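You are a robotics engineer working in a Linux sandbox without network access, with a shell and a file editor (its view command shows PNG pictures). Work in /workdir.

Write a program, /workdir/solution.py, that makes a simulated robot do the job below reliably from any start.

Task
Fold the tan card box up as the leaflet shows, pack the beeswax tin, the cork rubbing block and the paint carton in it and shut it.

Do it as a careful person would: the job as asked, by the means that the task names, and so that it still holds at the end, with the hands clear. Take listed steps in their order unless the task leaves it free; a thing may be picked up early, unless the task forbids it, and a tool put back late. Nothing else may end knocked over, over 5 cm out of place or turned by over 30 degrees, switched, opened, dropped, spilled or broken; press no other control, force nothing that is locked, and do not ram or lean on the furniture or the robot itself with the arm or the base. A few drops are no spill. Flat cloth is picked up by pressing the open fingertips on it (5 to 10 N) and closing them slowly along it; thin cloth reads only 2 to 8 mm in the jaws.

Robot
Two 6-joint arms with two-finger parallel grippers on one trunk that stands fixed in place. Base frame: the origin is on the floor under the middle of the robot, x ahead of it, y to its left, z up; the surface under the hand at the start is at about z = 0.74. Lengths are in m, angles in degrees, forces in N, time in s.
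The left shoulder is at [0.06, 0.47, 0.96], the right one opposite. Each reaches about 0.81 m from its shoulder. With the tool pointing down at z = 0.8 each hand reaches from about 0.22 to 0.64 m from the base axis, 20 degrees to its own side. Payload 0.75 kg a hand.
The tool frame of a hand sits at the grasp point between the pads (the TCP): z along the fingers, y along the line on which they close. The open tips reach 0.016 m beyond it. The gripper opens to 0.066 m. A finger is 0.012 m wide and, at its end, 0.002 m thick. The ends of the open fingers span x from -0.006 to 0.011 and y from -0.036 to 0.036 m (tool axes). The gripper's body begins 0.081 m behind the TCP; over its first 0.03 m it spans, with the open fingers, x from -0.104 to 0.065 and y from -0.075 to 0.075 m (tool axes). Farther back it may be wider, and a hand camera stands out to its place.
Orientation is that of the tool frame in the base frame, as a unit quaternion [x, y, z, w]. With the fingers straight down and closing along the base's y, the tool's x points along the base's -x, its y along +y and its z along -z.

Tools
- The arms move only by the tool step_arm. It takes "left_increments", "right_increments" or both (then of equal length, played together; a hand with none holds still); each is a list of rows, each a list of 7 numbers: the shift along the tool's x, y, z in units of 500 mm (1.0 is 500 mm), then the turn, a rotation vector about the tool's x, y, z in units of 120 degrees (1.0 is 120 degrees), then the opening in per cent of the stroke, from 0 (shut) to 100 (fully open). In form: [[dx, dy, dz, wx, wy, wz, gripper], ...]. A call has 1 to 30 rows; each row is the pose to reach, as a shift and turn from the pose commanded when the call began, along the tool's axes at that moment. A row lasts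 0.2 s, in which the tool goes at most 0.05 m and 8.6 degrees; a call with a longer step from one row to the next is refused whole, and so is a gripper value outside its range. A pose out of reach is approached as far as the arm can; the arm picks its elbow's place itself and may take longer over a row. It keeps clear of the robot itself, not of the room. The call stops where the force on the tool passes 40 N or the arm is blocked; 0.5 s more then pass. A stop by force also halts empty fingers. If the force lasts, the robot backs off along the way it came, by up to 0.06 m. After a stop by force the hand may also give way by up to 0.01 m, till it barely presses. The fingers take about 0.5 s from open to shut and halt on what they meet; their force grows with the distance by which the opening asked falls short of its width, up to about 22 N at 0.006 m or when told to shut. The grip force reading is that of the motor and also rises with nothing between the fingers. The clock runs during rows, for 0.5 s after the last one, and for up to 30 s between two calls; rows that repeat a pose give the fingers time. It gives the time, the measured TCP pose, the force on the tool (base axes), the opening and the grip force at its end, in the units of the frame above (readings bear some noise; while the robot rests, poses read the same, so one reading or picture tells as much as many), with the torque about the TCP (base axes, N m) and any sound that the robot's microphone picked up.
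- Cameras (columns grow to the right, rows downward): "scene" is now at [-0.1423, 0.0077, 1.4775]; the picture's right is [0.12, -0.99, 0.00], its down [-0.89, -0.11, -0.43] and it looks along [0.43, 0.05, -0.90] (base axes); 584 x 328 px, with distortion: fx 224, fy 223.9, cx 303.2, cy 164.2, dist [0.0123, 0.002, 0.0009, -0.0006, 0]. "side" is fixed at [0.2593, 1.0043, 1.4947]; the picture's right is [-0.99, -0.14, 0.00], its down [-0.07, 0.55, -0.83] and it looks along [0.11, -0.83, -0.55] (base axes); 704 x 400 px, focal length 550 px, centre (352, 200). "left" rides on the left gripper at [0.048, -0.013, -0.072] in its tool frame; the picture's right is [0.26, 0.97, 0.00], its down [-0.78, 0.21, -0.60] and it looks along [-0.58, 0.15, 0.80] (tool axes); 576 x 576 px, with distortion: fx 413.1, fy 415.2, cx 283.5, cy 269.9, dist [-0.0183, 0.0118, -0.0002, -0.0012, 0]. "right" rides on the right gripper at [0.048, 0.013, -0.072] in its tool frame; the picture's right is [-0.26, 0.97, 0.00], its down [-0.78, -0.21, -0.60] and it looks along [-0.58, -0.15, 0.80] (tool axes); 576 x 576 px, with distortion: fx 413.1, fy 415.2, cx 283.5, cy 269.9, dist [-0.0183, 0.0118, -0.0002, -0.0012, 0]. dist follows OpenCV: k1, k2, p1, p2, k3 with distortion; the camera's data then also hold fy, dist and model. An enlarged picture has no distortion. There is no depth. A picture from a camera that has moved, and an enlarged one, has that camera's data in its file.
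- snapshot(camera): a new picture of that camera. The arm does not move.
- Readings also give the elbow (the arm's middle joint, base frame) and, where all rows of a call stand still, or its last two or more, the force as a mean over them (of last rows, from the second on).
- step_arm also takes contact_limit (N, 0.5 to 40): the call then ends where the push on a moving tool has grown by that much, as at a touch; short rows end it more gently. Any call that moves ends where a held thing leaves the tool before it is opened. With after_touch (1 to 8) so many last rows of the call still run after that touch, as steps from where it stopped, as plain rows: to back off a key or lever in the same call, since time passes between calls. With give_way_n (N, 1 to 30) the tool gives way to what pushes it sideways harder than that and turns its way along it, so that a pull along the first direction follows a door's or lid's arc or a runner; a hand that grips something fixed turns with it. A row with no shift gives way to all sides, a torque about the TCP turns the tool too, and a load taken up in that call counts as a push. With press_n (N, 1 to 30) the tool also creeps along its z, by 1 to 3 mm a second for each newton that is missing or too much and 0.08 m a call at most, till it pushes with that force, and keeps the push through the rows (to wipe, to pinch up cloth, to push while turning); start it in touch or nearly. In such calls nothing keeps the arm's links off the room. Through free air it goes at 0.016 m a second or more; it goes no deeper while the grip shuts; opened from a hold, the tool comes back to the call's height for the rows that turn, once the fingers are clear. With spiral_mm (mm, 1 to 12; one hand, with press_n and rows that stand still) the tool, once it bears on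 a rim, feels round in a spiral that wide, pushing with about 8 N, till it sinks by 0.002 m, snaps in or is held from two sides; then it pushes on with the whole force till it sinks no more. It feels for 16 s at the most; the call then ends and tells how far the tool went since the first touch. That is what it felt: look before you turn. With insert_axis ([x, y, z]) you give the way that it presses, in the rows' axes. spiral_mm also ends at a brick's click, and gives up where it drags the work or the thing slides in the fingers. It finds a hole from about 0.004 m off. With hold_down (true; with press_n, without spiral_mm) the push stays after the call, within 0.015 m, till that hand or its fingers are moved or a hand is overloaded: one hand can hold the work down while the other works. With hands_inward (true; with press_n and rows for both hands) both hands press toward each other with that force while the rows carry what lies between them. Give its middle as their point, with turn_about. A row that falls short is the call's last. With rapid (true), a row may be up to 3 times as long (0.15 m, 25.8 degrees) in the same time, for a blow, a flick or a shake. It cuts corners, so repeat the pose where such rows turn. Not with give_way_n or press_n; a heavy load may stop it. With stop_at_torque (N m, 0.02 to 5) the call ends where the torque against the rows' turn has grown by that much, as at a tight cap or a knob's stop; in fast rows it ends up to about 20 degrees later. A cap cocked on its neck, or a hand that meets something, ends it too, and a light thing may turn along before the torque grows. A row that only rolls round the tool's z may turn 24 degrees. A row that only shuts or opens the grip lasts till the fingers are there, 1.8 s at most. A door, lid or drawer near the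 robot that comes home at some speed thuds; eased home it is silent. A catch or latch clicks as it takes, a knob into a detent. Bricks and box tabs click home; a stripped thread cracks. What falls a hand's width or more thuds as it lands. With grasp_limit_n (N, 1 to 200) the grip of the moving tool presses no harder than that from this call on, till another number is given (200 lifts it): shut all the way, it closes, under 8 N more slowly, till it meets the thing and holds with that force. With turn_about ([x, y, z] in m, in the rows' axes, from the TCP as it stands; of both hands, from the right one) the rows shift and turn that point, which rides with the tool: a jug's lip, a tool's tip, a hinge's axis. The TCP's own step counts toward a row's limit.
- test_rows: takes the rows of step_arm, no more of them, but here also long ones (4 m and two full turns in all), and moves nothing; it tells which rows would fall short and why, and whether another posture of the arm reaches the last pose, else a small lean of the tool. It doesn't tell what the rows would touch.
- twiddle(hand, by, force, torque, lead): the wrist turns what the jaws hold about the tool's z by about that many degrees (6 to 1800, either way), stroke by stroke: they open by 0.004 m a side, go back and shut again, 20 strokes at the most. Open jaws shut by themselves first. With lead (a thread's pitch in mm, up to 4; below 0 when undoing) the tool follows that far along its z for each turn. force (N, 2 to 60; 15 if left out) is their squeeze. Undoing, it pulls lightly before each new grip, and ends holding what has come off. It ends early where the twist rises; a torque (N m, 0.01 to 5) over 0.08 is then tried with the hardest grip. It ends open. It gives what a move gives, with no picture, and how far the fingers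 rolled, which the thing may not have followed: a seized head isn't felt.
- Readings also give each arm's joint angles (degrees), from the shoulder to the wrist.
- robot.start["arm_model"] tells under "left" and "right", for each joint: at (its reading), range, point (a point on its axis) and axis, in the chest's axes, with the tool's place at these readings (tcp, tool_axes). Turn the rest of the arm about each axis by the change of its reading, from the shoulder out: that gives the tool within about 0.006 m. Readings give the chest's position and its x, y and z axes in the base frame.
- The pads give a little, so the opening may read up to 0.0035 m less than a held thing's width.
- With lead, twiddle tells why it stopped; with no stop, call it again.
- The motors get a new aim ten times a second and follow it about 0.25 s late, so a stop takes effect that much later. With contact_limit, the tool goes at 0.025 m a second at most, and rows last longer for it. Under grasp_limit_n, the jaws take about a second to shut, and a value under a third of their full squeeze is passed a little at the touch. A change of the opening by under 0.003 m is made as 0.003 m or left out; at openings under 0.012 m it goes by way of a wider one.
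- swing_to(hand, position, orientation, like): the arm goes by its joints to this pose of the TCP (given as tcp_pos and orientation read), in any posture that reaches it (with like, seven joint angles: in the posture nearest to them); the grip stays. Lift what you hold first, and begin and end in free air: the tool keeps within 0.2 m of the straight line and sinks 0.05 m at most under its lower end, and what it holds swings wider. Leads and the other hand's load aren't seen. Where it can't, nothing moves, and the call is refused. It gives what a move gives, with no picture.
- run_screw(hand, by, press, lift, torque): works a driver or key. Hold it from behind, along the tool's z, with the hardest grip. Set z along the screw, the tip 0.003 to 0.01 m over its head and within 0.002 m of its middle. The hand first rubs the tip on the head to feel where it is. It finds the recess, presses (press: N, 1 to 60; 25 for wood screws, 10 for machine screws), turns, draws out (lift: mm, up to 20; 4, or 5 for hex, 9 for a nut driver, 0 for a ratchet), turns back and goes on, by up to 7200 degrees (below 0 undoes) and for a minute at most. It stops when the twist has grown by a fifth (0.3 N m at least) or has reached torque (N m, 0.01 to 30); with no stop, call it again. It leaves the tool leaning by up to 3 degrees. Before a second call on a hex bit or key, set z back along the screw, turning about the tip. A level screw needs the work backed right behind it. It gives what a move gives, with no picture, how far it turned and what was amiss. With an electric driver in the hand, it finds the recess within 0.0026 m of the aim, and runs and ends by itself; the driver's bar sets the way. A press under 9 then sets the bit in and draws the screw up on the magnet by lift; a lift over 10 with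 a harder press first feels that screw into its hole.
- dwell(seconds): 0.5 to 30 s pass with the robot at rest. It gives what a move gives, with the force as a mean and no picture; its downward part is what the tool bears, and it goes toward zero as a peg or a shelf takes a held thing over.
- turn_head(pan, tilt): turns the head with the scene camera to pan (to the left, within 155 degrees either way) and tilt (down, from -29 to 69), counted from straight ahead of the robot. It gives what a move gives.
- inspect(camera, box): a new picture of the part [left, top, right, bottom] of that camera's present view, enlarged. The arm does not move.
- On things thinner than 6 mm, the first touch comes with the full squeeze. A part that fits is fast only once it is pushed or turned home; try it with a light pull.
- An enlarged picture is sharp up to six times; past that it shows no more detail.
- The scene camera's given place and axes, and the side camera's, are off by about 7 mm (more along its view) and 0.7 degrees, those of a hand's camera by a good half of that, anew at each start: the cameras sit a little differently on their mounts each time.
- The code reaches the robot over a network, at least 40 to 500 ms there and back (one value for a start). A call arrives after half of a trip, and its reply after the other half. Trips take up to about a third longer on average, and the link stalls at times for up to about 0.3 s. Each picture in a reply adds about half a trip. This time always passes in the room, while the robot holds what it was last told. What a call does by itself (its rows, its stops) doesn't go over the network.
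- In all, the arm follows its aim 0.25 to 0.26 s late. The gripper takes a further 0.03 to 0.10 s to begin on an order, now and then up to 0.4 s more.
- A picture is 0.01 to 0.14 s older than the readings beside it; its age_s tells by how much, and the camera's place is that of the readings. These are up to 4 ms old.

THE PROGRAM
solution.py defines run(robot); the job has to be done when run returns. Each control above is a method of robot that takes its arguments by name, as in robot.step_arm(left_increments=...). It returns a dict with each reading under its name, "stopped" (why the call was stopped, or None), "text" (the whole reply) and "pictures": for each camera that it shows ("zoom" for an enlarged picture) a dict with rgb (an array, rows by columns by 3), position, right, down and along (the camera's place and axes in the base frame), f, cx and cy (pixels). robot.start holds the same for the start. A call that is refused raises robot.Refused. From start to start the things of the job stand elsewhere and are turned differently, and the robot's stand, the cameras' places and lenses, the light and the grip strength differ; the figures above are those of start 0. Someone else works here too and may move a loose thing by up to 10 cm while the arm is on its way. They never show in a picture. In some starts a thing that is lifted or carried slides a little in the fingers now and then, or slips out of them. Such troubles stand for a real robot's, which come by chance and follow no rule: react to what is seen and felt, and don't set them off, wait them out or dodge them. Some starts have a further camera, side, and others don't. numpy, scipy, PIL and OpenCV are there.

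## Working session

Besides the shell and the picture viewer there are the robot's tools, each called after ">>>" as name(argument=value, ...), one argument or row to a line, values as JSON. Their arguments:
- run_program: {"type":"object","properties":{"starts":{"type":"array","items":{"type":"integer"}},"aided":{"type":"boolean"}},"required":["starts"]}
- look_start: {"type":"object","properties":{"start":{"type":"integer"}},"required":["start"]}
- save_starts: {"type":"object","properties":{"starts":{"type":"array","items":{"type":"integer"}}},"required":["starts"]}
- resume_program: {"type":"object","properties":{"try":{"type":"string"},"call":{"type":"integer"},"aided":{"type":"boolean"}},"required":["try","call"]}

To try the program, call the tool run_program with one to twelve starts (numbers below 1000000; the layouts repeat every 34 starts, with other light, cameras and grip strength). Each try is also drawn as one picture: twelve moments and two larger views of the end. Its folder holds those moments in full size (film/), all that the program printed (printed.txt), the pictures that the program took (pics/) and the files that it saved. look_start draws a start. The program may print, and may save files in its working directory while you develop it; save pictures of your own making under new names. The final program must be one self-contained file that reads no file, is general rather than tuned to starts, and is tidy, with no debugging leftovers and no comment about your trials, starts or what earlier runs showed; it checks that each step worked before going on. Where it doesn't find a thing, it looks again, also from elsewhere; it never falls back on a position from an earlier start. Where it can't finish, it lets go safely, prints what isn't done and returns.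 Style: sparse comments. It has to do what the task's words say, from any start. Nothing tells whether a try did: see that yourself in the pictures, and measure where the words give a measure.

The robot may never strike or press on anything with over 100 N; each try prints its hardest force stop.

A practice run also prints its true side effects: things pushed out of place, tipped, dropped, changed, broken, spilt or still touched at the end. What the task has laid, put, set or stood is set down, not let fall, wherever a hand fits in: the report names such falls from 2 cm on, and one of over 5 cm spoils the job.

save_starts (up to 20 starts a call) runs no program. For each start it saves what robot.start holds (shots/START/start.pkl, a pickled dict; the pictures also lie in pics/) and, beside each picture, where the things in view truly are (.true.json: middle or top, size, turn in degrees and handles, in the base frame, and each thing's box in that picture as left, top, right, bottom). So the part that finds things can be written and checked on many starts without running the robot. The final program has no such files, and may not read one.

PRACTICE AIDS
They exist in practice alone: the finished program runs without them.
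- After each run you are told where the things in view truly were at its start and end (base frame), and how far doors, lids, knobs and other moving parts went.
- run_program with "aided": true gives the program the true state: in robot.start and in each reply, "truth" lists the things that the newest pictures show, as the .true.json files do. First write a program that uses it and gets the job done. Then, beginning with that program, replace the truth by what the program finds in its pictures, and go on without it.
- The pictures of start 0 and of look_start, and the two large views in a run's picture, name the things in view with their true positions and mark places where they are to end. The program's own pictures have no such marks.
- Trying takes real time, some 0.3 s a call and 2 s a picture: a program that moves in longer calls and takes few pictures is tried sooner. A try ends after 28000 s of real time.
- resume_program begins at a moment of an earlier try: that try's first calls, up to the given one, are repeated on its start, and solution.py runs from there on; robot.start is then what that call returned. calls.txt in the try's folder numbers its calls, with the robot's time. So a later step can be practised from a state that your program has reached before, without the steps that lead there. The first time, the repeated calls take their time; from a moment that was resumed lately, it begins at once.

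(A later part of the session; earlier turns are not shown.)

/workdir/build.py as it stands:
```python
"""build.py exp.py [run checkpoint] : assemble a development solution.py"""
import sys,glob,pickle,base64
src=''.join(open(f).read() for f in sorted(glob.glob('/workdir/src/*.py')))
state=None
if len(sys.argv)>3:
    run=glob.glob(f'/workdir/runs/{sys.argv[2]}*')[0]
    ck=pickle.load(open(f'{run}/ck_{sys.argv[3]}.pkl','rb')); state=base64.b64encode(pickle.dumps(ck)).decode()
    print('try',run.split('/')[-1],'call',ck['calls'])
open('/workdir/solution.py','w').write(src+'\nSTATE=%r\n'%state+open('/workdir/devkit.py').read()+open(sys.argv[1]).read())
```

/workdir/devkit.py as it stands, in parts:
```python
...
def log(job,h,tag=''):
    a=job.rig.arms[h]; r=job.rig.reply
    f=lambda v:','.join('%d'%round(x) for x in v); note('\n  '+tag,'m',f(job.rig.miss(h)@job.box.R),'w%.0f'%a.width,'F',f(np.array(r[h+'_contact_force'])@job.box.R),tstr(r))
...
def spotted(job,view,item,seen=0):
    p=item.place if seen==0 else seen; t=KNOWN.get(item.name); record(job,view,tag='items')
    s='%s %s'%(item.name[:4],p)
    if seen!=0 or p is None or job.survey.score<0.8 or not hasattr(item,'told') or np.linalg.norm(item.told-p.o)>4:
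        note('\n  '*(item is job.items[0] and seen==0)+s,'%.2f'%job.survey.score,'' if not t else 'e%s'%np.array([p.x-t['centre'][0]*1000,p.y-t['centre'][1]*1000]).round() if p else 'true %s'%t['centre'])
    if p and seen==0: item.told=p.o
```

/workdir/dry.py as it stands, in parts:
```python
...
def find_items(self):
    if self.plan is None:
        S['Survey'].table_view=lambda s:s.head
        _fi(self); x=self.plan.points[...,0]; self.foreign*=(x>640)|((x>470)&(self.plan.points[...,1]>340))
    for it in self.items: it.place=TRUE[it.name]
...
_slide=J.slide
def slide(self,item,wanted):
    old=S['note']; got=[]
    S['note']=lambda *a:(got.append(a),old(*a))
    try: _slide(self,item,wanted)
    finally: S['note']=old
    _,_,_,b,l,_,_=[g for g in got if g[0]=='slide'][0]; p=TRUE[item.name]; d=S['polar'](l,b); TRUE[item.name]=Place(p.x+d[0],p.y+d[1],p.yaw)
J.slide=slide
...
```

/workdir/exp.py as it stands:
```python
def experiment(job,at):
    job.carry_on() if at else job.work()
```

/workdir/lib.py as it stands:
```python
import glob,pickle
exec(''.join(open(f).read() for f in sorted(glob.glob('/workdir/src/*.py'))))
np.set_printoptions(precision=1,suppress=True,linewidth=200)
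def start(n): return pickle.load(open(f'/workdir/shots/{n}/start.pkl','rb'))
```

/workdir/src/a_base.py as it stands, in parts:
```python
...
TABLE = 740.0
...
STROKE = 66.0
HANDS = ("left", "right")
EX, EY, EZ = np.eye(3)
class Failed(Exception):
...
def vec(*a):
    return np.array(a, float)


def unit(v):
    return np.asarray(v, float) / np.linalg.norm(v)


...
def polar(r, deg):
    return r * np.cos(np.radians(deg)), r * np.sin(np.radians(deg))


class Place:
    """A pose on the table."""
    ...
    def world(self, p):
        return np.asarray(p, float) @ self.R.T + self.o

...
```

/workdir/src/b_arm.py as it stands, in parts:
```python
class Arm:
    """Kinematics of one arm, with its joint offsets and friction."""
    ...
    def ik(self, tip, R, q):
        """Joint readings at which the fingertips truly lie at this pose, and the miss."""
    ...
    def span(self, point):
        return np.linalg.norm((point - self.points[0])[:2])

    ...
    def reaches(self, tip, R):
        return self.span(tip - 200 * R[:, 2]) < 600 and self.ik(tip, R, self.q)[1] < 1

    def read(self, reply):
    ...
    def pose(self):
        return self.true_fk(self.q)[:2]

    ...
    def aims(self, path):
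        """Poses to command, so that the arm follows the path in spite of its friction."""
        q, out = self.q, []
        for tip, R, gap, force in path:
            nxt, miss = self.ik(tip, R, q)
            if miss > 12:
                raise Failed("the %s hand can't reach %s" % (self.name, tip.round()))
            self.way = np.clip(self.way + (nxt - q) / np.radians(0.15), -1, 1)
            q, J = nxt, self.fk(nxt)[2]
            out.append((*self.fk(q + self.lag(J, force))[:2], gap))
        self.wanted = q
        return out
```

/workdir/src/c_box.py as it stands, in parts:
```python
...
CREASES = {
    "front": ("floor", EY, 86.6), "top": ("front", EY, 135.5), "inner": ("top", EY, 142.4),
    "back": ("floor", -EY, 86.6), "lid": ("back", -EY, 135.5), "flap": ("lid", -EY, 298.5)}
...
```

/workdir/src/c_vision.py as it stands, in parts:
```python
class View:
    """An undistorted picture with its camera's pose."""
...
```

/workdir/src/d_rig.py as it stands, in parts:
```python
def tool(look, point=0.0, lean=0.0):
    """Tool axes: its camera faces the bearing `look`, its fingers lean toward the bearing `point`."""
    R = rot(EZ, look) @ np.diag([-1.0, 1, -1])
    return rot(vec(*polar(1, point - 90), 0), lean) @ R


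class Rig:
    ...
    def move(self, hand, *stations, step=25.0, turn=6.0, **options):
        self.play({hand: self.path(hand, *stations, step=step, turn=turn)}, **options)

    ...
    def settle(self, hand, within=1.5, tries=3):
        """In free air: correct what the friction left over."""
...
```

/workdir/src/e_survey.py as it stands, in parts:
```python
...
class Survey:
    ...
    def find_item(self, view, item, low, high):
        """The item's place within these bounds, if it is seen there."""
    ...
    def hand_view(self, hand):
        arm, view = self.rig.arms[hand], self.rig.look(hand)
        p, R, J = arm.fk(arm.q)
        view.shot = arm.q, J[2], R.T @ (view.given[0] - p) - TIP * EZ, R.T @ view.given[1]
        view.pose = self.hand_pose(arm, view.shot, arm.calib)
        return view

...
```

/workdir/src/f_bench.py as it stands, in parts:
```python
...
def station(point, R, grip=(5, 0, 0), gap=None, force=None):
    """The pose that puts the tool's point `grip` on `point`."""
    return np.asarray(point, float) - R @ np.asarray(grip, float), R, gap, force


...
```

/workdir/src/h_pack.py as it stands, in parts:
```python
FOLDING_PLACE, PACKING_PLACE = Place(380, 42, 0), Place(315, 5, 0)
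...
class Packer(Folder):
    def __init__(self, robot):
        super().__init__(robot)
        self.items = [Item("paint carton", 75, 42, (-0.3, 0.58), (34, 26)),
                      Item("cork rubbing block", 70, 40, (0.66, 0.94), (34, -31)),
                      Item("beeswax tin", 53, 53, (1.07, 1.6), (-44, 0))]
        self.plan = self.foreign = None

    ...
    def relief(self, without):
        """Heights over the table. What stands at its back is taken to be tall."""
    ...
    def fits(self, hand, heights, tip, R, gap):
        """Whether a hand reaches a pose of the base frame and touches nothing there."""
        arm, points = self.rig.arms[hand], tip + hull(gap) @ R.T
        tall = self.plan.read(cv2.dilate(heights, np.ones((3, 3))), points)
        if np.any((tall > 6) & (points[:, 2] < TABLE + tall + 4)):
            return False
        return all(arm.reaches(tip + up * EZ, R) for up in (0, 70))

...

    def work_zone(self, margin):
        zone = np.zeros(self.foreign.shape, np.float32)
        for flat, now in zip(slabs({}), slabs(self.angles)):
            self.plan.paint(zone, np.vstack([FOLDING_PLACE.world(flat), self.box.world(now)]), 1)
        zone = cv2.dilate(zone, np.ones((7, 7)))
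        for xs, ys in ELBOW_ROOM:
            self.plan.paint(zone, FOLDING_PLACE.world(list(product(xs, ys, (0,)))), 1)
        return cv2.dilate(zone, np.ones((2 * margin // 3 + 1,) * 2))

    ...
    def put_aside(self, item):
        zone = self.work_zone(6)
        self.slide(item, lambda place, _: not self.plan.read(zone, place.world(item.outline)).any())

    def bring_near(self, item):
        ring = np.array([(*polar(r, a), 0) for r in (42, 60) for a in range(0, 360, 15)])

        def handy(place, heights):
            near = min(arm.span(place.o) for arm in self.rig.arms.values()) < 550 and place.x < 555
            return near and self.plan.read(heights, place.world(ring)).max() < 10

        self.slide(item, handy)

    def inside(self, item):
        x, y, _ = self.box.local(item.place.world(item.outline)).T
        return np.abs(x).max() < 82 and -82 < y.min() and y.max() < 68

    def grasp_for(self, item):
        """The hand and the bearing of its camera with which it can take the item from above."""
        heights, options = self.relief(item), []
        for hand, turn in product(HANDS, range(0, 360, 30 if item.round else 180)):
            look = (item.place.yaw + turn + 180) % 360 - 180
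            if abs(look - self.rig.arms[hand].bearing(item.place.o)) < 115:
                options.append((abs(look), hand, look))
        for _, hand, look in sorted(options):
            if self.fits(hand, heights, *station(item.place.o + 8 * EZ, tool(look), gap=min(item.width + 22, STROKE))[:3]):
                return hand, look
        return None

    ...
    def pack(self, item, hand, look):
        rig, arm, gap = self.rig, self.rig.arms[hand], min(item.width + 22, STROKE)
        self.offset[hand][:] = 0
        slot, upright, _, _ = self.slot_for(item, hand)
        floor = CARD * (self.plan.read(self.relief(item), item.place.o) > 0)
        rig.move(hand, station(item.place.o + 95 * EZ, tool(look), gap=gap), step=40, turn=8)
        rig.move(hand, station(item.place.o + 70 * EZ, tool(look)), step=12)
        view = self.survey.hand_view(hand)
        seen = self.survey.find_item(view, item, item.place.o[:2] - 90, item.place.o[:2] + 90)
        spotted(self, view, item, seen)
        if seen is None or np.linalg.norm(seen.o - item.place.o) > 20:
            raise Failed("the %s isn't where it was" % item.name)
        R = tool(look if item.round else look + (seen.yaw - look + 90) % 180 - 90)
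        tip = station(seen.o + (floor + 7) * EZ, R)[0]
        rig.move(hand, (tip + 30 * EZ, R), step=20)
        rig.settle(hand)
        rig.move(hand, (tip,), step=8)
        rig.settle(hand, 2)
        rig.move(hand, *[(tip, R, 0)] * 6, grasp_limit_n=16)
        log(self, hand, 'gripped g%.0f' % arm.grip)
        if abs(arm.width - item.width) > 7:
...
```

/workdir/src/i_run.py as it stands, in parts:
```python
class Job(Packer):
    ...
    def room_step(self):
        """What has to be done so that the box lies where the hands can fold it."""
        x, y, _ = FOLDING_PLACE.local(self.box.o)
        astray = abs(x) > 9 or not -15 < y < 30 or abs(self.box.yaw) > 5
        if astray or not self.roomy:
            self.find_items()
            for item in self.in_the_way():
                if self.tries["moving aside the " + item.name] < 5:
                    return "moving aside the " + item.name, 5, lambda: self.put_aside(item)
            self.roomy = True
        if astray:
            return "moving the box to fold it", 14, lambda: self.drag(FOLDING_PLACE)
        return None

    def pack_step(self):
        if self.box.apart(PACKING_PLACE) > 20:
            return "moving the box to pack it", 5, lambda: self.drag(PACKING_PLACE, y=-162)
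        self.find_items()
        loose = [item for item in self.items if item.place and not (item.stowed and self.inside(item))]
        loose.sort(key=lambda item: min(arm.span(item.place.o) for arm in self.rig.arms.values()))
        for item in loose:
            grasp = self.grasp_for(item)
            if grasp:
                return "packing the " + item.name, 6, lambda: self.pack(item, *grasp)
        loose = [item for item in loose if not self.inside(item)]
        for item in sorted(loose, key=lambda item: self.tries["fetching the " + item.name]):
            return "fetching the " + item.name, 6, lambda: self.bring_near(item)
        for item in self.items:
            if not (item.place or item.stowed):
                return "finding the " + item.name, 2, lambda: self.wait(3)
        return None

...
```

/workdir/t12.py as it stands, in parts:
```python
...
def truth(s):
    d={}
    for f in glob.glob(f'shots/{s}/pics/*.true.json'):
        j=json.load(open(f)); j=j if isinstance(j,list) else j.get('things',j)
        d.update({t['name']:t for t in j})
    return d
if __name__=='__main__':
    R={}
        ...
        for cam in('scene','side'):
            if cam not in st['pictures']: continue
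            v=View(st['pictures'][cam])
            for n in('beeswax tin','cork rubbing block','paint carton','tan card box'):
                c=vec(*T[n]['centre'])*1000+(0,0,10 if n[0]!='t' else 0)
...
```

```bash
cd /workdir && cat > t19.py <<'EOF'
"""offline planning of fetches: t19.py starts"""
from t12 import *
import sys
note=spotted=lambda *a,**k:None
class R0:
    def __init__(s,st): s.start=st
def setup(n):
    st=start(n); T=truth(n); job=Job(R0(st))
    tp=lambda k,add=0: Place(T[k]['centre'][0]*1000,T[k]['centre'][1]*1000,(T[k].get('yaw',0)+add+180)%360-180)
    job.box=tp('tan card box',180); v=job.survey.head=View(st['pictures']['scene'],'scene'); job.survey.table_view=lambda:v
    job.survey.note_hue=lambda *a:None; job.survey.find_item=lambda view,item,*a:tp(item.name)
    job.find_items(); x=job.plan.points[...,0]; job.foreign*=(x>625)|((x>470)&(job.plan.points[...,1]>340))
    return job
if __name__=='__main__':
    job=setup(int(sys.argv[1])); job.box=PACKING_PLACE
    job.angles.update({k:88 for k in CREASES if k not in('back','lid')})
    it=job.items[0]; h=job.relief(it)
    cv2.imwrite('m.png',cv2.resize(np.hstack([np.clip(h*4,0,255)[::-1,::-1,None].repeat(3,2),job.plan.rgb[::-1,::-1,::-1]]),None,fx=2,fy=2))
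EOF
python3 t19.py 7
```

```text
Traceback (most recent call last):
  File "/workdir/t19.py", line 15, in <module>
    job=setup(int(sys.argv[1])); job.box=PACKING_PLACE
  File "/workdir/t19.py", line 12, in setup
    job.find_items(); x=job.plan.points[...,0]; job.foreign*=(x>625)|((x>470)&(job.plan.points[...,1]>340))
    ~~~~~~~~~~~~~~^^
  File "<string>", line 1207, in find_items
NameError: name 'spotted' is not defined. Did you mean: 'sorted'?
```

View /workdir/m.png

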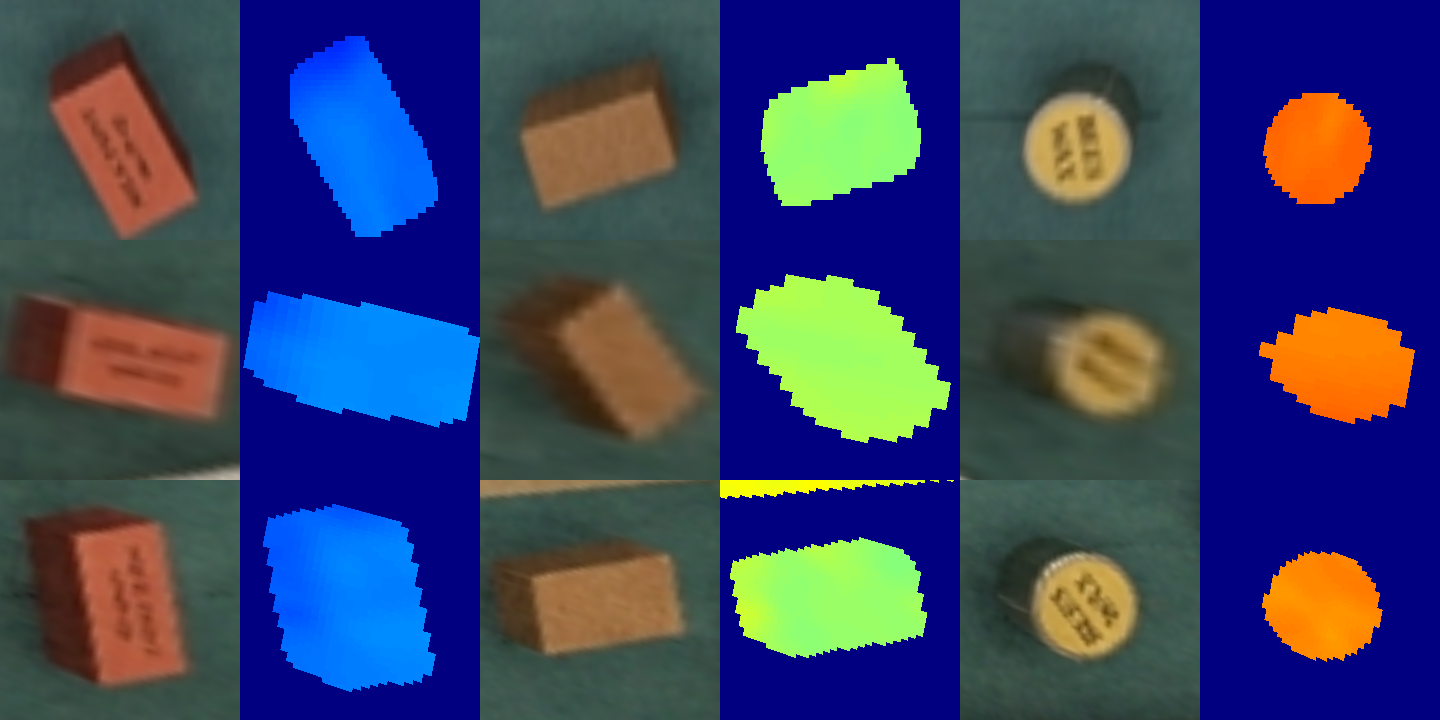

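```bash
cd /workdir && cat >> lib.py <<'EOF'
note=spotted=log=tips=said=record=sighted=judged=stage=lambda *a,**k:None
EOF
python3 t19.py 7
```

```text
[ WARN:0@0.522] global loadsave.cpp:1063 imwrite_ Unsupported depth image for selected encoder is fallbacked to CV_8U.
```

View /workdir/m.png

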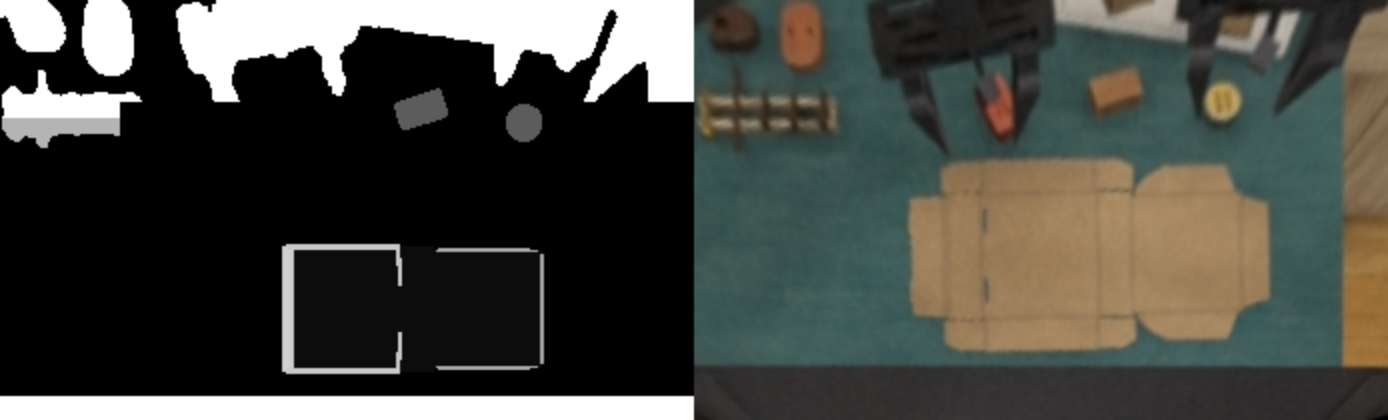

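```bash
cd /workdir && python3 - <<'EOF'
s=open('dry.py').read()
s=s.replace("self.foreign*=(x>640)|((x>470)&(self.plan.points[...,1]>340))","c=self.plan.rgb.astype(int); dark=S['cv2'].dilate(np.uint8((c.max(2)<75)&(np.ptp(c,axis=2)<14)),np.ones((9,9)))>0; self.foreign*=((x>600)|((x>470)&(self.plan.points[...,1]>290)))&~dark")
open('dry.py','w').write(s)
EOF
time (seq 0 33 | xargs -P2 -I{} python3 dry.py {} -f 2>&1 | sed 's/paint carton/PC/g;s/cork rubbing block/CB/g;s/beeswax tin/BT/g;s/fetching the //g;s/packing the /P /g;s/moving aside the /A /g;s/Trouble in [^|]*there is no free way for the/NOWAY/g' | cut -c1-330)
```

```text
1 A CB slide CB left 0 30 0 42  | P PC left -86 [34. 26.] | BT slide BT right 195 66 180 42  | P BT right -6 [-44.   0.] | CB NOWAY CB | CB NOWAY CB | CB NOWAY CB | CB NOWAY CB | CB NOWAY CB | CB NOWAY CB | LED CB doesn't succeed ['experiment:1575', 'work:1452', 'carry_on:1463'] 
0 A PC slide PC left 30 24 0 10  | A CB slide CB right 0 12 0 28  | A BT slide BT left 0 90 0 10  | P PC left -45 [34. 26.] | BT slide BT left 135 84 180 42  | P BT left -6 [-44.   0.] | CB NOWAY CB | CB NOWAY CB | CB NOWAY CB | CB NOWAY CB | CB NOWAY CB | CB NOWAY CB | LED CB doesn't succeed ['experiment:1575', 'work:1452', 'ca
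2 A PC slide PC left 30 48 0 10  | P PC left -25 [34. 26.] | BT slide BT right 210 78 180 28  | P BT right 12 [-44.   0.] | CB NOWAY CB | CB NOWAY CB | CB NOWAY CB | CB NOWAY CB | CB NOWAY CB | CB NOWAY CB | LED CB doesn't succeed ['experiment:1575', 'work:1452', 'carry_on:1463'] 
3 A PC slide PC left 0 18 0 28  | A BT slide BT right 0 36 0 10  | P BT right -45 [-44.   0.] | CB slide CB right 210 102 180 42  | P CB right 95 [ 34. -31.] | PC NOWAY PC | PC NOWAY PC | PC NOWAY PC | PC NOWAY PC | PC NOWAY PC | PC NOWAY PC | LED PC doesn't succeed ['experiment:1575', 'work:1452', 'carry_on:1463'] 
4 A PC slide PC left 90 102 180 28  | A CB slide CB left 0 42 0 42  | P PC left 9 [34. 26.] | BT slide BT right 240 84 180 42  | P BT right 38 [-44.   0.] | CB NOWAY CB | CB NOWAY CB | CB NOWAY CB | CB NOWAY CB | CB NOWAY CB | CB NOWAY CB | LED CB doesn't succeed ['experiment:1575', 'work:1452', 'carry_on:1463'] 
5 A CB slide CB left 0 36 0 28  | A BT slide BT right 0 18 0 10  | BT slide BT right 210 66 180 42  | P BT right 5 [-44.   0.] | PC slide PC left 150 78 180 42  | P PC left 62 [34. 26.] | CB NOWAY CB | CB NOWAY CB | CB NOWAY CB | CB NOWAY CB | CB NOWAY CB | CB NOWAY CB | LED CB doesn't succeed ['experiment:1575', 'work:1452', 'c
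6 A PC slide PC left 60 18 0 10  | A CB slide CB left 0 48 0 42  | A BT slide BT right 0 12 0 10  | P PC left 39 [34. 26.] | BT slide BT right 210 66 180 42  | P BT right -6 [-44.   0.] | CB NOWAY CB | CB NOWAY CB | CB NOWAY CB | CB NOWAY CB | CB NOWAY CB | CB NOWAY CB | LED CB doesn't succeed ['experiment:1575', 'work:1452', 'c
7 P BT right 39 [-44.   0.] | CB slide CB right 210 114 180 42  | P CB right -72 [ 34. -31.] | PC NOWAY PC | PC NOWAY PC | PC NOWAY PC | PC NOWAY PC | PC NOWAY PC | PC NOWAY PC | LED PC doesn't succeed ['experiment:1575', 'work:1452', 'carry_on:1463'] 
8 A PC slide PC left 30 36 0 10  | A CB slide CB left 0 36 0 10  | A BT slide BT right 0 24 0 42  | P PC left -61 [34. 26.] | CB slide CB left 135 90 180 42  | P CB left 54 [ 34. -31.] | BT NOWAY BT | BT NOWAY BT | BT NOWAY BT | BT NOWAY BT | BT NOWAY BT | BT NOWAY BT | LED BT doesn't succeed ['experiment:1575', 'work:1452', 'ca
9 P PC left 16 [34. 26.] | BT slide BT right 195 60 180 28  | P BT right -12 [-44.   0.] | CB slide CB left 135 72 180 28  | P CB left -87 [ 34. -31.] | E
10 A CB slide CB left 30 78 0 10  | P CB left 37 [ 34. -31.] | P BT left 86 [-44.   0.] | PC NOWAY PC | PC NOWAY PC | PC NOWAY PC | PC NOWAY PC | PC NOWAY PC | PC NOWAY PC | LED PC doesn't succeed ['experiment:1575', 'work:1452', 'carry_on:1463'] 
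11 A PC slide PC left 45 60 0 10  | A BT slide BT right 255 12 180 28  | P BT right -39 [-44.   0.] | P PC left -71 [34. 26.] | CB slide CB left 150 90 180 42  | P CB left 31 [ 34. -31.] | E
12 A PC slide PC left 0 36 0 10  | BT slide BT right 210 78 180 28  | P BT right 13 [-44.   0.] | PC slide PC left 150 96 180 42  | P PC left 33 [34. 26.] | CB NOWAY CB | CB NOWAY CB | CB NOWAY CB | CB NOWAY CB | CB NOWAY CB | CB NOWAY CB | LED CB doesn't succeed ['experiment:1575', 'work:1452', 'carry_on:1463'] 
13 A PC slide PC left 0 18 0 10  | A CB slide CB left 0 30 0 42  | P PC left -46 [34. 26.] | BT slide BT left 195 66 180 28  | P BT left 5 [-44.   0.] | CB NOWAY CB | CB NOWAY CB | CB NOWAY CB | CB NOWAY CB | CB NOWAY CB | CB NOWAY CB | LED CB doesn't succeed ['experiment:1575', 'work:1452', 'carry_on:1463'] 
14 A PC slide PC left 60 60 0 10  | A CB slide CB left 0 48 0 28  | P PC left -88 [34. 26.] | CB NOWAY CB | BT NOWAY BT | CB NOWAY CB | BT NOWAY BT | CB NOWAY CB | BT NOWAY BT | CB NOWAY CB | BT NOWAY BT | CB NOWAY CB | BT NOWAY BT | CB NOWAY CB | BT NOWAY BT | LED CB doesn't succeed ['experiment:1575', 'work:1452', 'carry_on:14
15 A PC slide PC left 15 48 0 42  | A CB slide CB left 60 18 0 10  | A BT slide BT right 0 18 0 28  | P CB left -11 [ 34. -31.] | BT NOWAY BT | PC NOWAY PC | BT NOWAY BT | PC NOWAY PC | BT NOWAY BT | PC NOWAY PC | BT NOWAY BT | PC NOWAY PC | BT NOWAY BT | PC NOWAY PC | BT NOWAY BT | PC NOWAY PC | LED BT doesn't succeed ['experim
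16 A PC slide PC left 0 24 0 10  | A CB slide CB right 15 30 0 10  | P BT right -55 [-44.   0.] | CB slide CB right 255 90 180 28  | P CB right 85 [ 34. -31.] | PC slide PC left 135 102 180 42  | P PC left 10 [34. 26.] | E
17 A CB slide CB right 0 48 0 28  | A BT slide BT left 0 18 0 28  | P PC left 4 [34. 26.] | BT NOWAY BT | CB NOWAY CB | BT NOWAY BT | CB NOWAY CB | BT NOWAY BT | CB NOWAY CB | BT NOWAY BT | CB NOWAY CB | BT NOWAY BT | CB NOWAY CB | BT NOWAY BT | CB NOWAY CB | LED BT doesn't succeed ['experiment:1575', 'work:1452', 'carry_on:1463
18 A PC slide PC left 0 42 0 28  | A CB slide CB right 270 30 0 10  | A BT slide BT right 0 24 0 10  | P CB right -75 [ 34. -31.] | BT slide BT right 210 90 180 42  | P BT right -5 [-44.   0.] | PC NOWAY PC | PC NOWAY PC | PC NOWAY PC | PC NOWAY PC | PC NOWAY PC | PC NOWAY PC | LED PC doesn't succeed ['experiment:1575', 'work:14
19 A PC slide PC left 315 66 0 28  | P BT right -69 [-44.   0.] | CB slide CB right 210 102 180 42  | P CB right -28 [ 34. -31.] | PC NOWAY PC | PC NOWAY PC | PC NOWAY PC | PC NOWAY PC | PC NOWAY PC | PC NOWAY PC | LED PC doesn't succeed ['experiment:1575', 'work:1452', 'carry_on:1463'] 
21 A PC slide PC left 45 30 0 10  | A CB slide CB right 0 84 0 10  | P BT left -4 [-44.   0.] | PC slide PC left 195 72 180 42  | P PC left 9 [34. 26.] | CB slide CB right 195 54 180 42  | P CB right 16 [ 34. -31.] | E
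20 A PC slide PC left 15 54 0 10  | A CB slide CB right 0 36 0 28  | PC slide PC left 135 36 180 28  | CB NOWAY CB | BT NOWAY BT | PC slide PC left 60 12 0 10  | CB NOWAY CB | BT NOWAY BT | PC slide PC left 90 12 0 10  | CB NOWAY CB | BT NOWAY BT | PC slide PC left 90 12 0 10  | CB NOWAY CB | BT NOWAY BT | PC slide PC left 90 12
23 A PC slide PC left 0 18 0 10  | A CB slide CB right 0 30 0 28  | A BT slide BT right 0 42 0 28  | P BT right 125 [-44.   0.] | PC slide PC left 135 66 180 28  | P PC left -74 [34. 26.] | CB NOWAY CB | CB NOWAY CB | CB NOWAY CB | CB NOWAY CB | CB NOWAY CB | CB NOWAY CB | LED CB doesn't succeed ['experiment:1575', 'work:1452', 
22 A CB slide CB right 0 66 0 42  | A BT slide BT right 0 18 0 10  | BT slide BT right 210 60 180 42  | P BT right 14 [-44.   0.] | PC NOWAY PC | CB NOWAY CB | PC NOWAY PC | CB NOWAY CB | PC NOWAY PC | CB NOWAY CB | PC NOWAY PC | CB NOWAY CB | PC NOWAY PC | CB NOWAY CB | PC NOWAY PC | CB NOWAY CB | LED PC doesn't succeed ['exper
24 A PC slide PC left 0 18 0 28  | P BT right 13 [-44.   0.] | CB NOWAY CB | PC NOWAY PC | CB NOWAY CB | PC NOWAY PC | CB NOWAY CB | PC NOWAY PC | CB NOWAY CB | PC NOWAY PC | CB NOWAY CB | PC NOWAY PC | CB NOWAY CB | PC NOWAY PC | LED CB doesn't succeed ['experiment:1575', 'work:1452', 'carry_on:1463'] 
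25 A PC slide PC left 30 114 0 10  | P PC left 53 [34. 26.] | CB slide CB right 225 96 180 42  | P CB right -32 [ 34. -31.] | BT NOWAY BT | BT NOWAY BT | BT NOWAY BT | BT NOWAY BT | BT NOWAY BT | BT NOWAY BT | LED BT doesn't succeed ['experiment:1575', 'work:1452', 'carry_on:1463'] 
26 A PC slide PC left 30 36 0 10  | A CB slide CB left 0 60 0 42  | BT slide BT right 195 60 180 28  | P BT right 2 [-44.   0.] | PC slide PC left 150 72 180 42  | P PC left -38 [34. 26.] | CB NOWAY CB | CB NOWAY CB | CB NOWAY CB | CB NOWAY CB | CB NOWAY CB | CB NOWAY CB | LED CB doesn't succeed ['experiment:1575', 'work:1452', 
27 A PC slide PC left 45 90 0 10  | A CB slide CB left 0 60 0 10  | A BT slide BT right 0 18 0 10  | P PC left -50 [34. 26.] | BT slide BT right 195 60 180 42  | P BT right -8 [-44.   0.] | CB NOWAY CB | CB NOWAY CB | CB NOWAY CB | CB NOWAY CB | CB NOWAY CB | CB NOWAY CB | LED CB doesn't succeed ['experiment:1575', 'work:1452', 
28 A PC slide PC left 0 30 0 28  | A CB NOWAY CB | A CB NOWAY CB | A CB NOWAY CB | A CB NOWAY CB | A CB NOWAY CB | A BT slide BT right 0 72 0 42  | BT NOWAY BT | CB slide CB right 255 114 180 42  | PC NOWAY PC | CB slide CB right 120 12 0 10  | BT NOWAY BT | PC NOWAY PC | CB slide CB right 135 12 0 10  | P CB right 7 [ 34. -31.]
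29 A PC slide PC left 15 150 0 10  | P BT right 96 [-44.   0.] | PC slide PC left 120 78 180 42  | P PC left -74 [34. 26.] | CB slide CB right 210 66 180 42  | P CB right 76 [ 34. -31.] | E
31 A BT slide BT right 0 24 0 10  | P PC left 26 [34. 26.] | CB slide CB left 135 48 180 42  | P CB left -77 [ 34. -31.] | BT slide BT right 210 72 180 42  | P BT right 14 [-44.   0.] | E
30 A PC slide PC left 60 42 0 10  | A CB slide CB left 90 168 180 28  | A BT slide BT right 0 36 0 42  | PC NOWAY PC | CB NOWAY CB | BT NOWAY BT | PC NOWAY PC | CB NOWAY CB | BT NOWAY BT | PC NOWAY PC | CB NOWAY CB | BT NOWAY BT | PC NOWAY PC | CB NOWAY CB | BT NOWAY BT | PC NOWAY PC | CB NOWAY CB | BT NOWAY BT | PC NOWAY PC | C
32 A BT slide BT right 45 30 0 10  | BT slide BT right 195 60 180 28  | P BT right -3 [-44.   0.] | PC slide PC left 135 66 180 42  | P PC left 13 [34. 26.] | CB NOWAY CB | CB NOWAY CB | CB NOWAY CB | CB NOWAY CB | CB NOWAY CB | CB NOWAY CB | LED CB doesn't succeed ['experiment:1575', 'work:1452', 'carry_on:1463'] 
33 A PC slide PC left 15 24 0 10  | P PC left 59 [34. 26.] | BT slide BT right 210 108 180 42  | P BT right 18 [-44.   0.] | CB NOWAY CB | CB NOWAY CB | CB NOWAY CB | CB NOWAY CB | CB NOWAY CB | CB NOWAY CB | LED CB doesn't succeed ['experiment:1575', 'work:1452', 'carry_on:1463'] 
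real	1m44.137s
user	3m4.596s
sys	0m2.919s
```

```bash
cd /workdir && python3 - <<'EOF'
s=open('src/h_pack.py').read()
a=s.index('    def slide(self'); b=s.index('    def work_zone')
s=s[:a]+'''    def hover(self, item, hand, R, gap):
        """Bring the hand over an item, and find it with the hand's own camera."""
        self.rig.move(hand, station(item.place.o + 95 * EZ, R, gap=gap), step=40, turn=8)
        self.rig.move(hand, station(item.place.o + 70 * EZ, R), step=12)
        view = self.survey.hand_view(hand)
        seen = self.survey.find_item(view, item, item.place.o[:2] - 90, item.place.o[:2] + 90)
        spotted(self, view, item, seen)
        if seen is None or np.linalg.norm(seen.o - item.place.o) > 20:
            raise Failed("the %s isn't where it was" % item.name)
        return seen

    def slide(self, item, wanted):
        """Drag an item along the shortest free way to a wanted place."""
        heights, place, options = self.relief(item), item.place, []
        outline = place.world(item.outline * (1 + 8 / item.width))
        for bearing in range(0, 360, 10):
            way, cost = vec(*polar(1, bearing), 0), 0
            for length in range(12, 240, 6):
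                under = self.plan.read(heights, outline + length * way)
                if under.max() > 15 and length > 12:
                    break
                cost += 6 + 60 * np.mean(under > 0)
                if wanted(Place(*(place.o + length * way)[:2], place.yaw), heights):
                    options.append((cost, bearing, length))
                    break
        for _, bearing, length in sorted(options):
            shift = vec(*polar(length, bearing), 0)
            top = place.o + item.HEIGHT * EZ
            for lean, hand in product((20, 34, 46), sorted(HANDS, key=lambda h: self.rig.arms[h].span(top + shift / 2))):
                look = self.rig.arms[hand].bearing(top)
                R = tool(look, look, lean)
                if all(self.fits(hand, heights, tip, R, 14) for tip in np.linspace(top, top + shift, 4)):
                    note('slide', item.name, hand, bearing, length, lean)
                    return self.tow(item, hand, R, shift)
        raise Failed("there is no free way for the %s" % item.name)

    def tow(self, item, hand, R, shift):
        """The fingertips press behind the middle of its top, so that it doesn't tip."""
        rig, way = self.rig, unit(shift)
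        top = station(self.hover(item, hand, R, STROKE).o + item.HEIGHT * EZ - 5 * way, R, (10, 0, 0))[0]
        rig.move(hand, (top + 25 * EZ, R, 14), (top + 8 * EZ,), step=12)
        rig.settle(hand, 2)
        rig.move(hand, *[(top - 2 * EZ, R, None, -7 * EZ)] * 2, step=3)
        log(self, hand, 'pressed')
        push = 5 * way - 7 * EZ
        rig.move(hand, (top - 2 * EZ, R, None, push), (top - 2 * EZ + shift + 3 * way, R, None, push), step=10)
        log(self, hand, 'dragged')
        tip = rig.arms[hand].pose()[0]
        rig.move(hand, (tip,), (tip + 8 * EZ,), (tip + 70 * EZ,), step=14)

'''+s[b:]
a=s.index("        rig.move(hand, station(item.place.o + 95 * EZ, tool(look)"); b=s.index("        R = tool(look if item.round")
s=s[:a]+"        seen = self.hover(item, hand, tool(look), gap)\n"+s[b:]
open('src/h_pack.py','w').write(s)
s=open('dry.py').read()
s=s.replace("_,_,_,b,l,_,_=","_,_,_,b,l,_=")
open('dry.py','w').write(s)
EOF
cat > dryall.sh <<'EOF'
seq 0 33 | xargs -P2 -I{} python3 dry.py {} -f 2>&1 | sed 's/paint carton/PC/g;s/cork rubbing block/CB/g;s/beeswax tin/BT/g;s/fetching the //g;s/packing the /P /g;s/moving aside the /A /g;s/Trouble in [^|]*there is no free way for the/NOWAY/g;s/slide [A-Z]* //g;s/left/l/g;s/right/r/g;s/\[[^]]*\]//g;s/  */ /g' | cut -c1-200
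EOF
python3 build.py exp.py; bash dryall.sh
```

```text
1 A CB l 0 30 34 | P PC l -86 | BT r 200 66 20 | P BT r -6 | CB l 130 138 34 | P CB l -5 | E
0 A PC l 20 24 20 | A CB r 0 12 20 | A BT l 0 90 20 | P PC l -45 | BT l 140 84 20 | P BT l -6 | CB r 210 114 20 Trouble in CB: the r hand can't reach | CB r 210 114 20 Trouble in CB: the r hand can't 
2 A PC l 30 48 20 | P PC l -25 | BT r 200 78 20 | P BT r 12 | CB l 130 132 34 | P CB l -74 | E
4 A PC l 50 66 46 Trouble in A PC: the l hand can't reach | LED the l hand can't reach 
3 A PC l 0 18 20 Trouble in A PC: the l hand can't reach | A PC l 0 18 20 Trouble in A PC: the l hand can't reach | A PC l 0 18 20 Trouble in A PC: the l hand can't reach | A PC l 0 18 20 Trouble in A
6 A PC l 50 18 20 | A CB l 0 48 46 Trouble in A CB: the l hand can't reach | LED the l hand can't reach 
5 A CB l 0 36 34 | A BT r 0 18 20 | BT r 210 66 20 | P BT r 5 | PC l 160 72 20 | P PC l 62 | CB l 140 114 34 | P CB l -3 | E
7 P BT r 39 | CB r 200 114 20 Trouble in CB: the r hand can't reach | PC l 130 126 34 | P PC l 29 | CB r 200 114 20 Trouble in CB: the r hand can't reach | CB r 200 114 20 Trouble in CB: the r hand ca
8 A PC l 30 36 20 | A CB l 0 36 20 | A BT r 0 24 34 | P PC l -61 | CB l 140 90 20 | P CB l 54 | BT r 230 132 34 | P BT r -13 | E
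9 P PC l 16 | BT r 200 60 20 | P BT r -12 | CB l 140 72 20 | P CB l -87 | E
10 A CB l 30 78 20 | P CB l 37 | P BT l 86 | PC l 140 144 34 | PC l 50 12 20 | P PC l -100 | E
11 A PC l 40 54 20 | A BT r 260 12 20 | P BT r -39 | P PC l -71 | CB l 140 90 20 | P CB l 31 | E
12 A PC l 0 36 20 | BT r 210 78 20 | P BT r 13 | PC l 140 96 20 | P PC l 33 | CB l 130 144 34 | P CB l -12 | E
13 A PC l 0 18 20 | A CB l 0 30 34 | P PC l -46 | BT l 170 54 20 | P BT l 5 | CB l 130 138 34 | P CB l -74 | E
14 A PC l 50 60 20 | A CB l 0 48 20 | P PC l -88 | CB l 130 108 20 | P CB l 9 | BT r 220 120 34 | P BT r -8 | E
15 A PC l 300 48 34 | A CB l 50 18 20 | A BT r 0 18 20 | P CB l -11 | BT r 210 90 34 | P BT r 7 | PC l 130 132 34 | P PC l -69 | E
16 A PC l 0 24 20 | A CB r 20 30 20 | P BT r -55 | CB r 210 66 20 | P CB r 85 | PC l 140 102 20 | P PC l 10 | E
17 A CB r 0 48 34 | A BT l 0 18 34 | P PC l 4 | BT l 140 96 34 | P BT l 44 | CB r 220 132 34 | P CB r -46 | E
19 A PC l 320 60 34 | P BT r -69 | CB r 210 102 20 | P CB r -28 | PC l 130 126 34 | P PC l -73 | E
18 A PC l 0 42 20 | A CB r 270 30 20 | A BT r 0 24 20 | P CB r -75 | BT r 210 90 20 | P BT r -5 | PC l 130 102 20 | P PC l -78 | E
21 A PC l 50 30 20 | A CB r 0 84 20 | P BT l -4 | PC l 140 48 20 | P PC l 9 | CB r 200 54 20 | P CB r 16 | E
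20 A PC l 10 54 20 | A CB r 0 36 34 | PC l 150 36 20 | CB r 190 48 34 | P CB r 53 | BT l 140 150 34 | P BT l -2 | PC l 60 12 20 | PC l 70 12 20 | PC l 80 12 20 | PC l 90 12 20 | PC l 90 12 20 | LED PC
22 A CB r 0 66 34 | A BT r 0 18 20 | BT r 200 60 20 | P BT r 14 | PC l 140 78 34 | P PC l -81 | CB r 230 150 34 | P CB r 46 | E
23 A PC l 0 18 20 | A CB r 0 30 34 | A BT r 0 42 20 | P BT r 125 | PC l 130 66 20 | P PC l -74 | CB r 210 126 34 | P CB r -26 | E
24 A PC l 0 18 34 | P BT r 13 | CB r 200 114 20 Trouble in CB: the r hand can't reach | PC l 140 120 34 | P PC l 49 | CB r 200 114 20 Trouble in CB: the r hand can't reach | CB r 200 114 20 Trouble in
25 A PC l 30 114 20 | P PC l 53 | CB r 200 96 20 | P CB r -32 | BT l 130 126 34 | P BT l -3 | E
26 A PC l 50 30 20 | A CB l 0 60 34 | BT r 200 60 20 | P BT r 2 | PC l 140 60 20 | P PC l -38 | CB l 130 132 34 | P CB l -80 | E
27 A PC l 40 90 20 | A CB l 0 60 34 | A BT r 0 18 20 | P PC l -50 | BT r 200 60 20 | P BT r -8 | CB l 130 90 34 | P CB l 6 | E
28 A PC l 0 30 34 | A CB NOWAY CB | A CB NOWAY CB | A CB NOWAY CB | A CB NOWAY CB | A CB NOWAY CB | A BT r 0 72 46 Trouble in A BT: the r hand can't reach | LED the r hand can't reach 
29 A PC l 10 150 34 | P BT r 96 | CB r 210 66 20 | P CB r 76 | PC l 130 78 20 | P PC l -74 | E
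30 A PC l 60 42 20 | A CB l 60 120 34 | A BT l 0 36 34 | P PC l 42 | CB l 150 30 34 | P CB l -7 | BT l 120 156 34 | P BT l 29 | E
31 A BT r 0 24 20 | P PC l 26 | CB l 140 48 20 | P CB l -77 | BT r 210 72 20 | P BT r 14 | E
32 A BT r 40 30 20 | BT r 200 60 20 | P BT r -3 | PC l 140 66 20 | P PC l 13 | CB l 140 132 34 | P CB l -88 | E
33 A PC l 20 24 20 | P PC l 59 | BT r 210 108 34 | P BT r 18 | CB l 140 144 34 | P CB l -64 | E
```

```bash
cd /workdir && python3 - <<'EOF'
s=open('src/h_pack.py').read()
a=s.index('    def bring_near'); b=s.index('    def inside')
s=s[:a]+'''    def bring_near(self, item):
        heights = cv2.dilate(self.relief(item), np.ones((9, 9)))

        def handy(place):
            near = min(arm.span(place.o) for arm in self.rig.arms.values()) < 550
            return near and self.grasp_for(item, place, heights)

        self.slide(item, handy)

'''+s[b:]
s=s.replace("wanted(Place(*(place.o + length * way)[:2], place.yaw), heights)","wanted(Place(*(place.o + length * way)[:2], place.yaw))")
s=s.replace("lambda place, _: not self.plan","lambda place: not self.plan")
s=s.replace('''    def grasp_for(self, item):
        """The hand and the bearing of its camera with which it can take the item from above."""
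        heights, options = self.relief(item), []''','''    def grasp_for(self, item, place, heights):
        """The hand and the bearing of its camera with which it can take an item there from above."""
        options = []''')
s=s.replace("look = (item.place.yaw + turn + 180)","look = (place.yaw + turn + 180)").replace("arms[hand].bearing(item.place.o)) < 115","arms[hand].bearing(place.o)) < 115")
s=s.replace("*station(item.place.o + 8 * EZ, tool(look), gap=min","*station(place.o + 8 * EZ, tool(look), gap=min")
s=s.replace("for lean, hand in product((20, 34, 46), sorted","for lean, hand in product((20, 34, 46), sorted")
s=s.replace("                if all(self.fits(hand, heights, tip, R, 14) for tip in np.linspace(top, top + shift, 4)):","                if all(self.fits(hand, heights, tip - 15 * R[:, 0] * (1, 1, 0), R, 14) for tip in np.linspace(top, top + shift, 4)):")
open('src/h_pack.py','w').write(s)
s=open('src/i_run.py').read()
s=s.replace("self.grasp_for(item)","self.grasp_for(item, item.place, self.relief(item))")
open('src/i_run.py','w').write(s)
s=open('src/b_arm.py').read()
s=s.replace("if miss > 12:","if miss > (12 if tip[2] < TABLE + 90 else 60):")
s=s.replace("self.span(tip - 200 * R[:, 2]) < 600","self.span(tip - 200 * R[:, 2]) < 595")
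open('src/b_arm.py','w').write(s)
EOF
cat > t20.py <<'EOF'
from lib import *
st=start(7); a=Arm('right',st)
for lean in(0,20,34,46):
  for z in(9,20,95,130):
    for sp in range(500,800,5):
        tip=a.points[0]*(1,1,0)+vec(*polar(sp,35),TABLE+z); R=tool(35,35,lean)
        q,m=a.ik(tip,R,a.q)
        if m>1: break
        ql=q
    print(lean,z,sp-5,round(a.span(tip-200*R[:,2])-5),np.degrees(ql))
EOF
python3 t20.py
```

```text
0 9 595 595 [35.  67.6 32.9 -0.  79.5 -0. ]
0 20 595 595 [35.  66.6 32.7 -0.  80.7 -0. ]
0 95 595 595 [35.  63.6 24.4 -0.  92.1 -0. ]
0 130 590 590 [35.  61.5 21.9 -0.  96.7 -0. ]
20 9 665 597 [35.  67.1 36.4 -0.  56.5 -0. ]
20 20 665 597 [35.  66.  36.5 -0.  57.6 -0. ]
20 95 670 602 [35.  64.4 25.3 -0.  70.3 -0. ]
20 130 665 597 [35.  61.5 24.4 -0.  74.2 -0. ]
34 9 705 593 [35.  67.1 41.2 -0.  37.8 -0. ]
34 20 710 598 [35.  67.7 37.7 -0.  40.6 -0. ]
34 95 720 608 [35.  67.1 24.5 -0.  54.5 -0. ]
34 130 715 603 [35.  63.1 25.8 -0.  57.2 -0. ]
46 9 730 586 [35.  67.6 46.  -0.  20.4 -0. ]
46 20 735 591 [35.  67.7 43.5 -0.  22.8 -0. ]
46 95 750 606 [35.  65.8 32.6 -0.  35.6 -0. ]
46 130 755 611 [35.  67.4 22.7 -0.  43.9 -0. ]
```

```bash
cd /workdir && sed -i 's/self.span(tip - 200 \* R\[:, 2\]) < 595/self.span(tip - 200 * R[:, 2]) < 585/' src/b_arm.py && sed -i 's/tip - 15 \* R\[:, 0\] \* (1, 1, 0), R, 14/tip, R, 14/' src/h_pack.py && python3 build.py exp.py; bash dryall.sh | grep -v "| E$"
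```

```text
4 A PC l 50 66 46 | A CB r 0 42 34 | LED lifting the near side doesn't succeed 
6 A PC l 50 18 20 | A CB l 0 48 46 | A BT r 0 12 20 | LED lifting the near side doesn't succeed 
28 A PC l 0 30 34 | A CB NOWAY CB | A CB NOWAY CB | A CB NOWAY CB | A CB NOWAY CB | A CB NOWAY CB | A BT r 0 72 46 | LED moving the box to fold it doesn't succeed 
```

```bash
cd /workdir && python3 dry.py 4 -f -v | head -8; python3 dry.py 28 -f -v | sed -n '12,18p'
```

```text
>> moving aside the paint carton slide paint carton left 50 66 46 
>> moving aside the cork rubbing block slide cork rubbing block right 0 42 34 
>> moving the box to fold it 
>> lifting the near side Trouble in lifting the near side: the left hand can't reach [270.  97. 818.]

>> lifting the near side Trouble in lifting the near side: the left hand can't reach [270.  97. 818.]

>> lifting the near side Trouble in lifting the near side: the left hand can't reach [270.  97. 818.]
>> moving aside the beeswax tin slide beeswax tin right 0 72 46 
>> moving the box to fold it Trouble in moving the box to fold it: the right hand can't reach [ 309. -314.  932.]

>> moving the box to fold it Trouble in moving the box to fold it: the right hand can't reach [ 309. -314.  932.]

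>> moving the box to fold it Trouble in moving the box to fold it: the right hand can't reach [ 309. -314.  932.]
```

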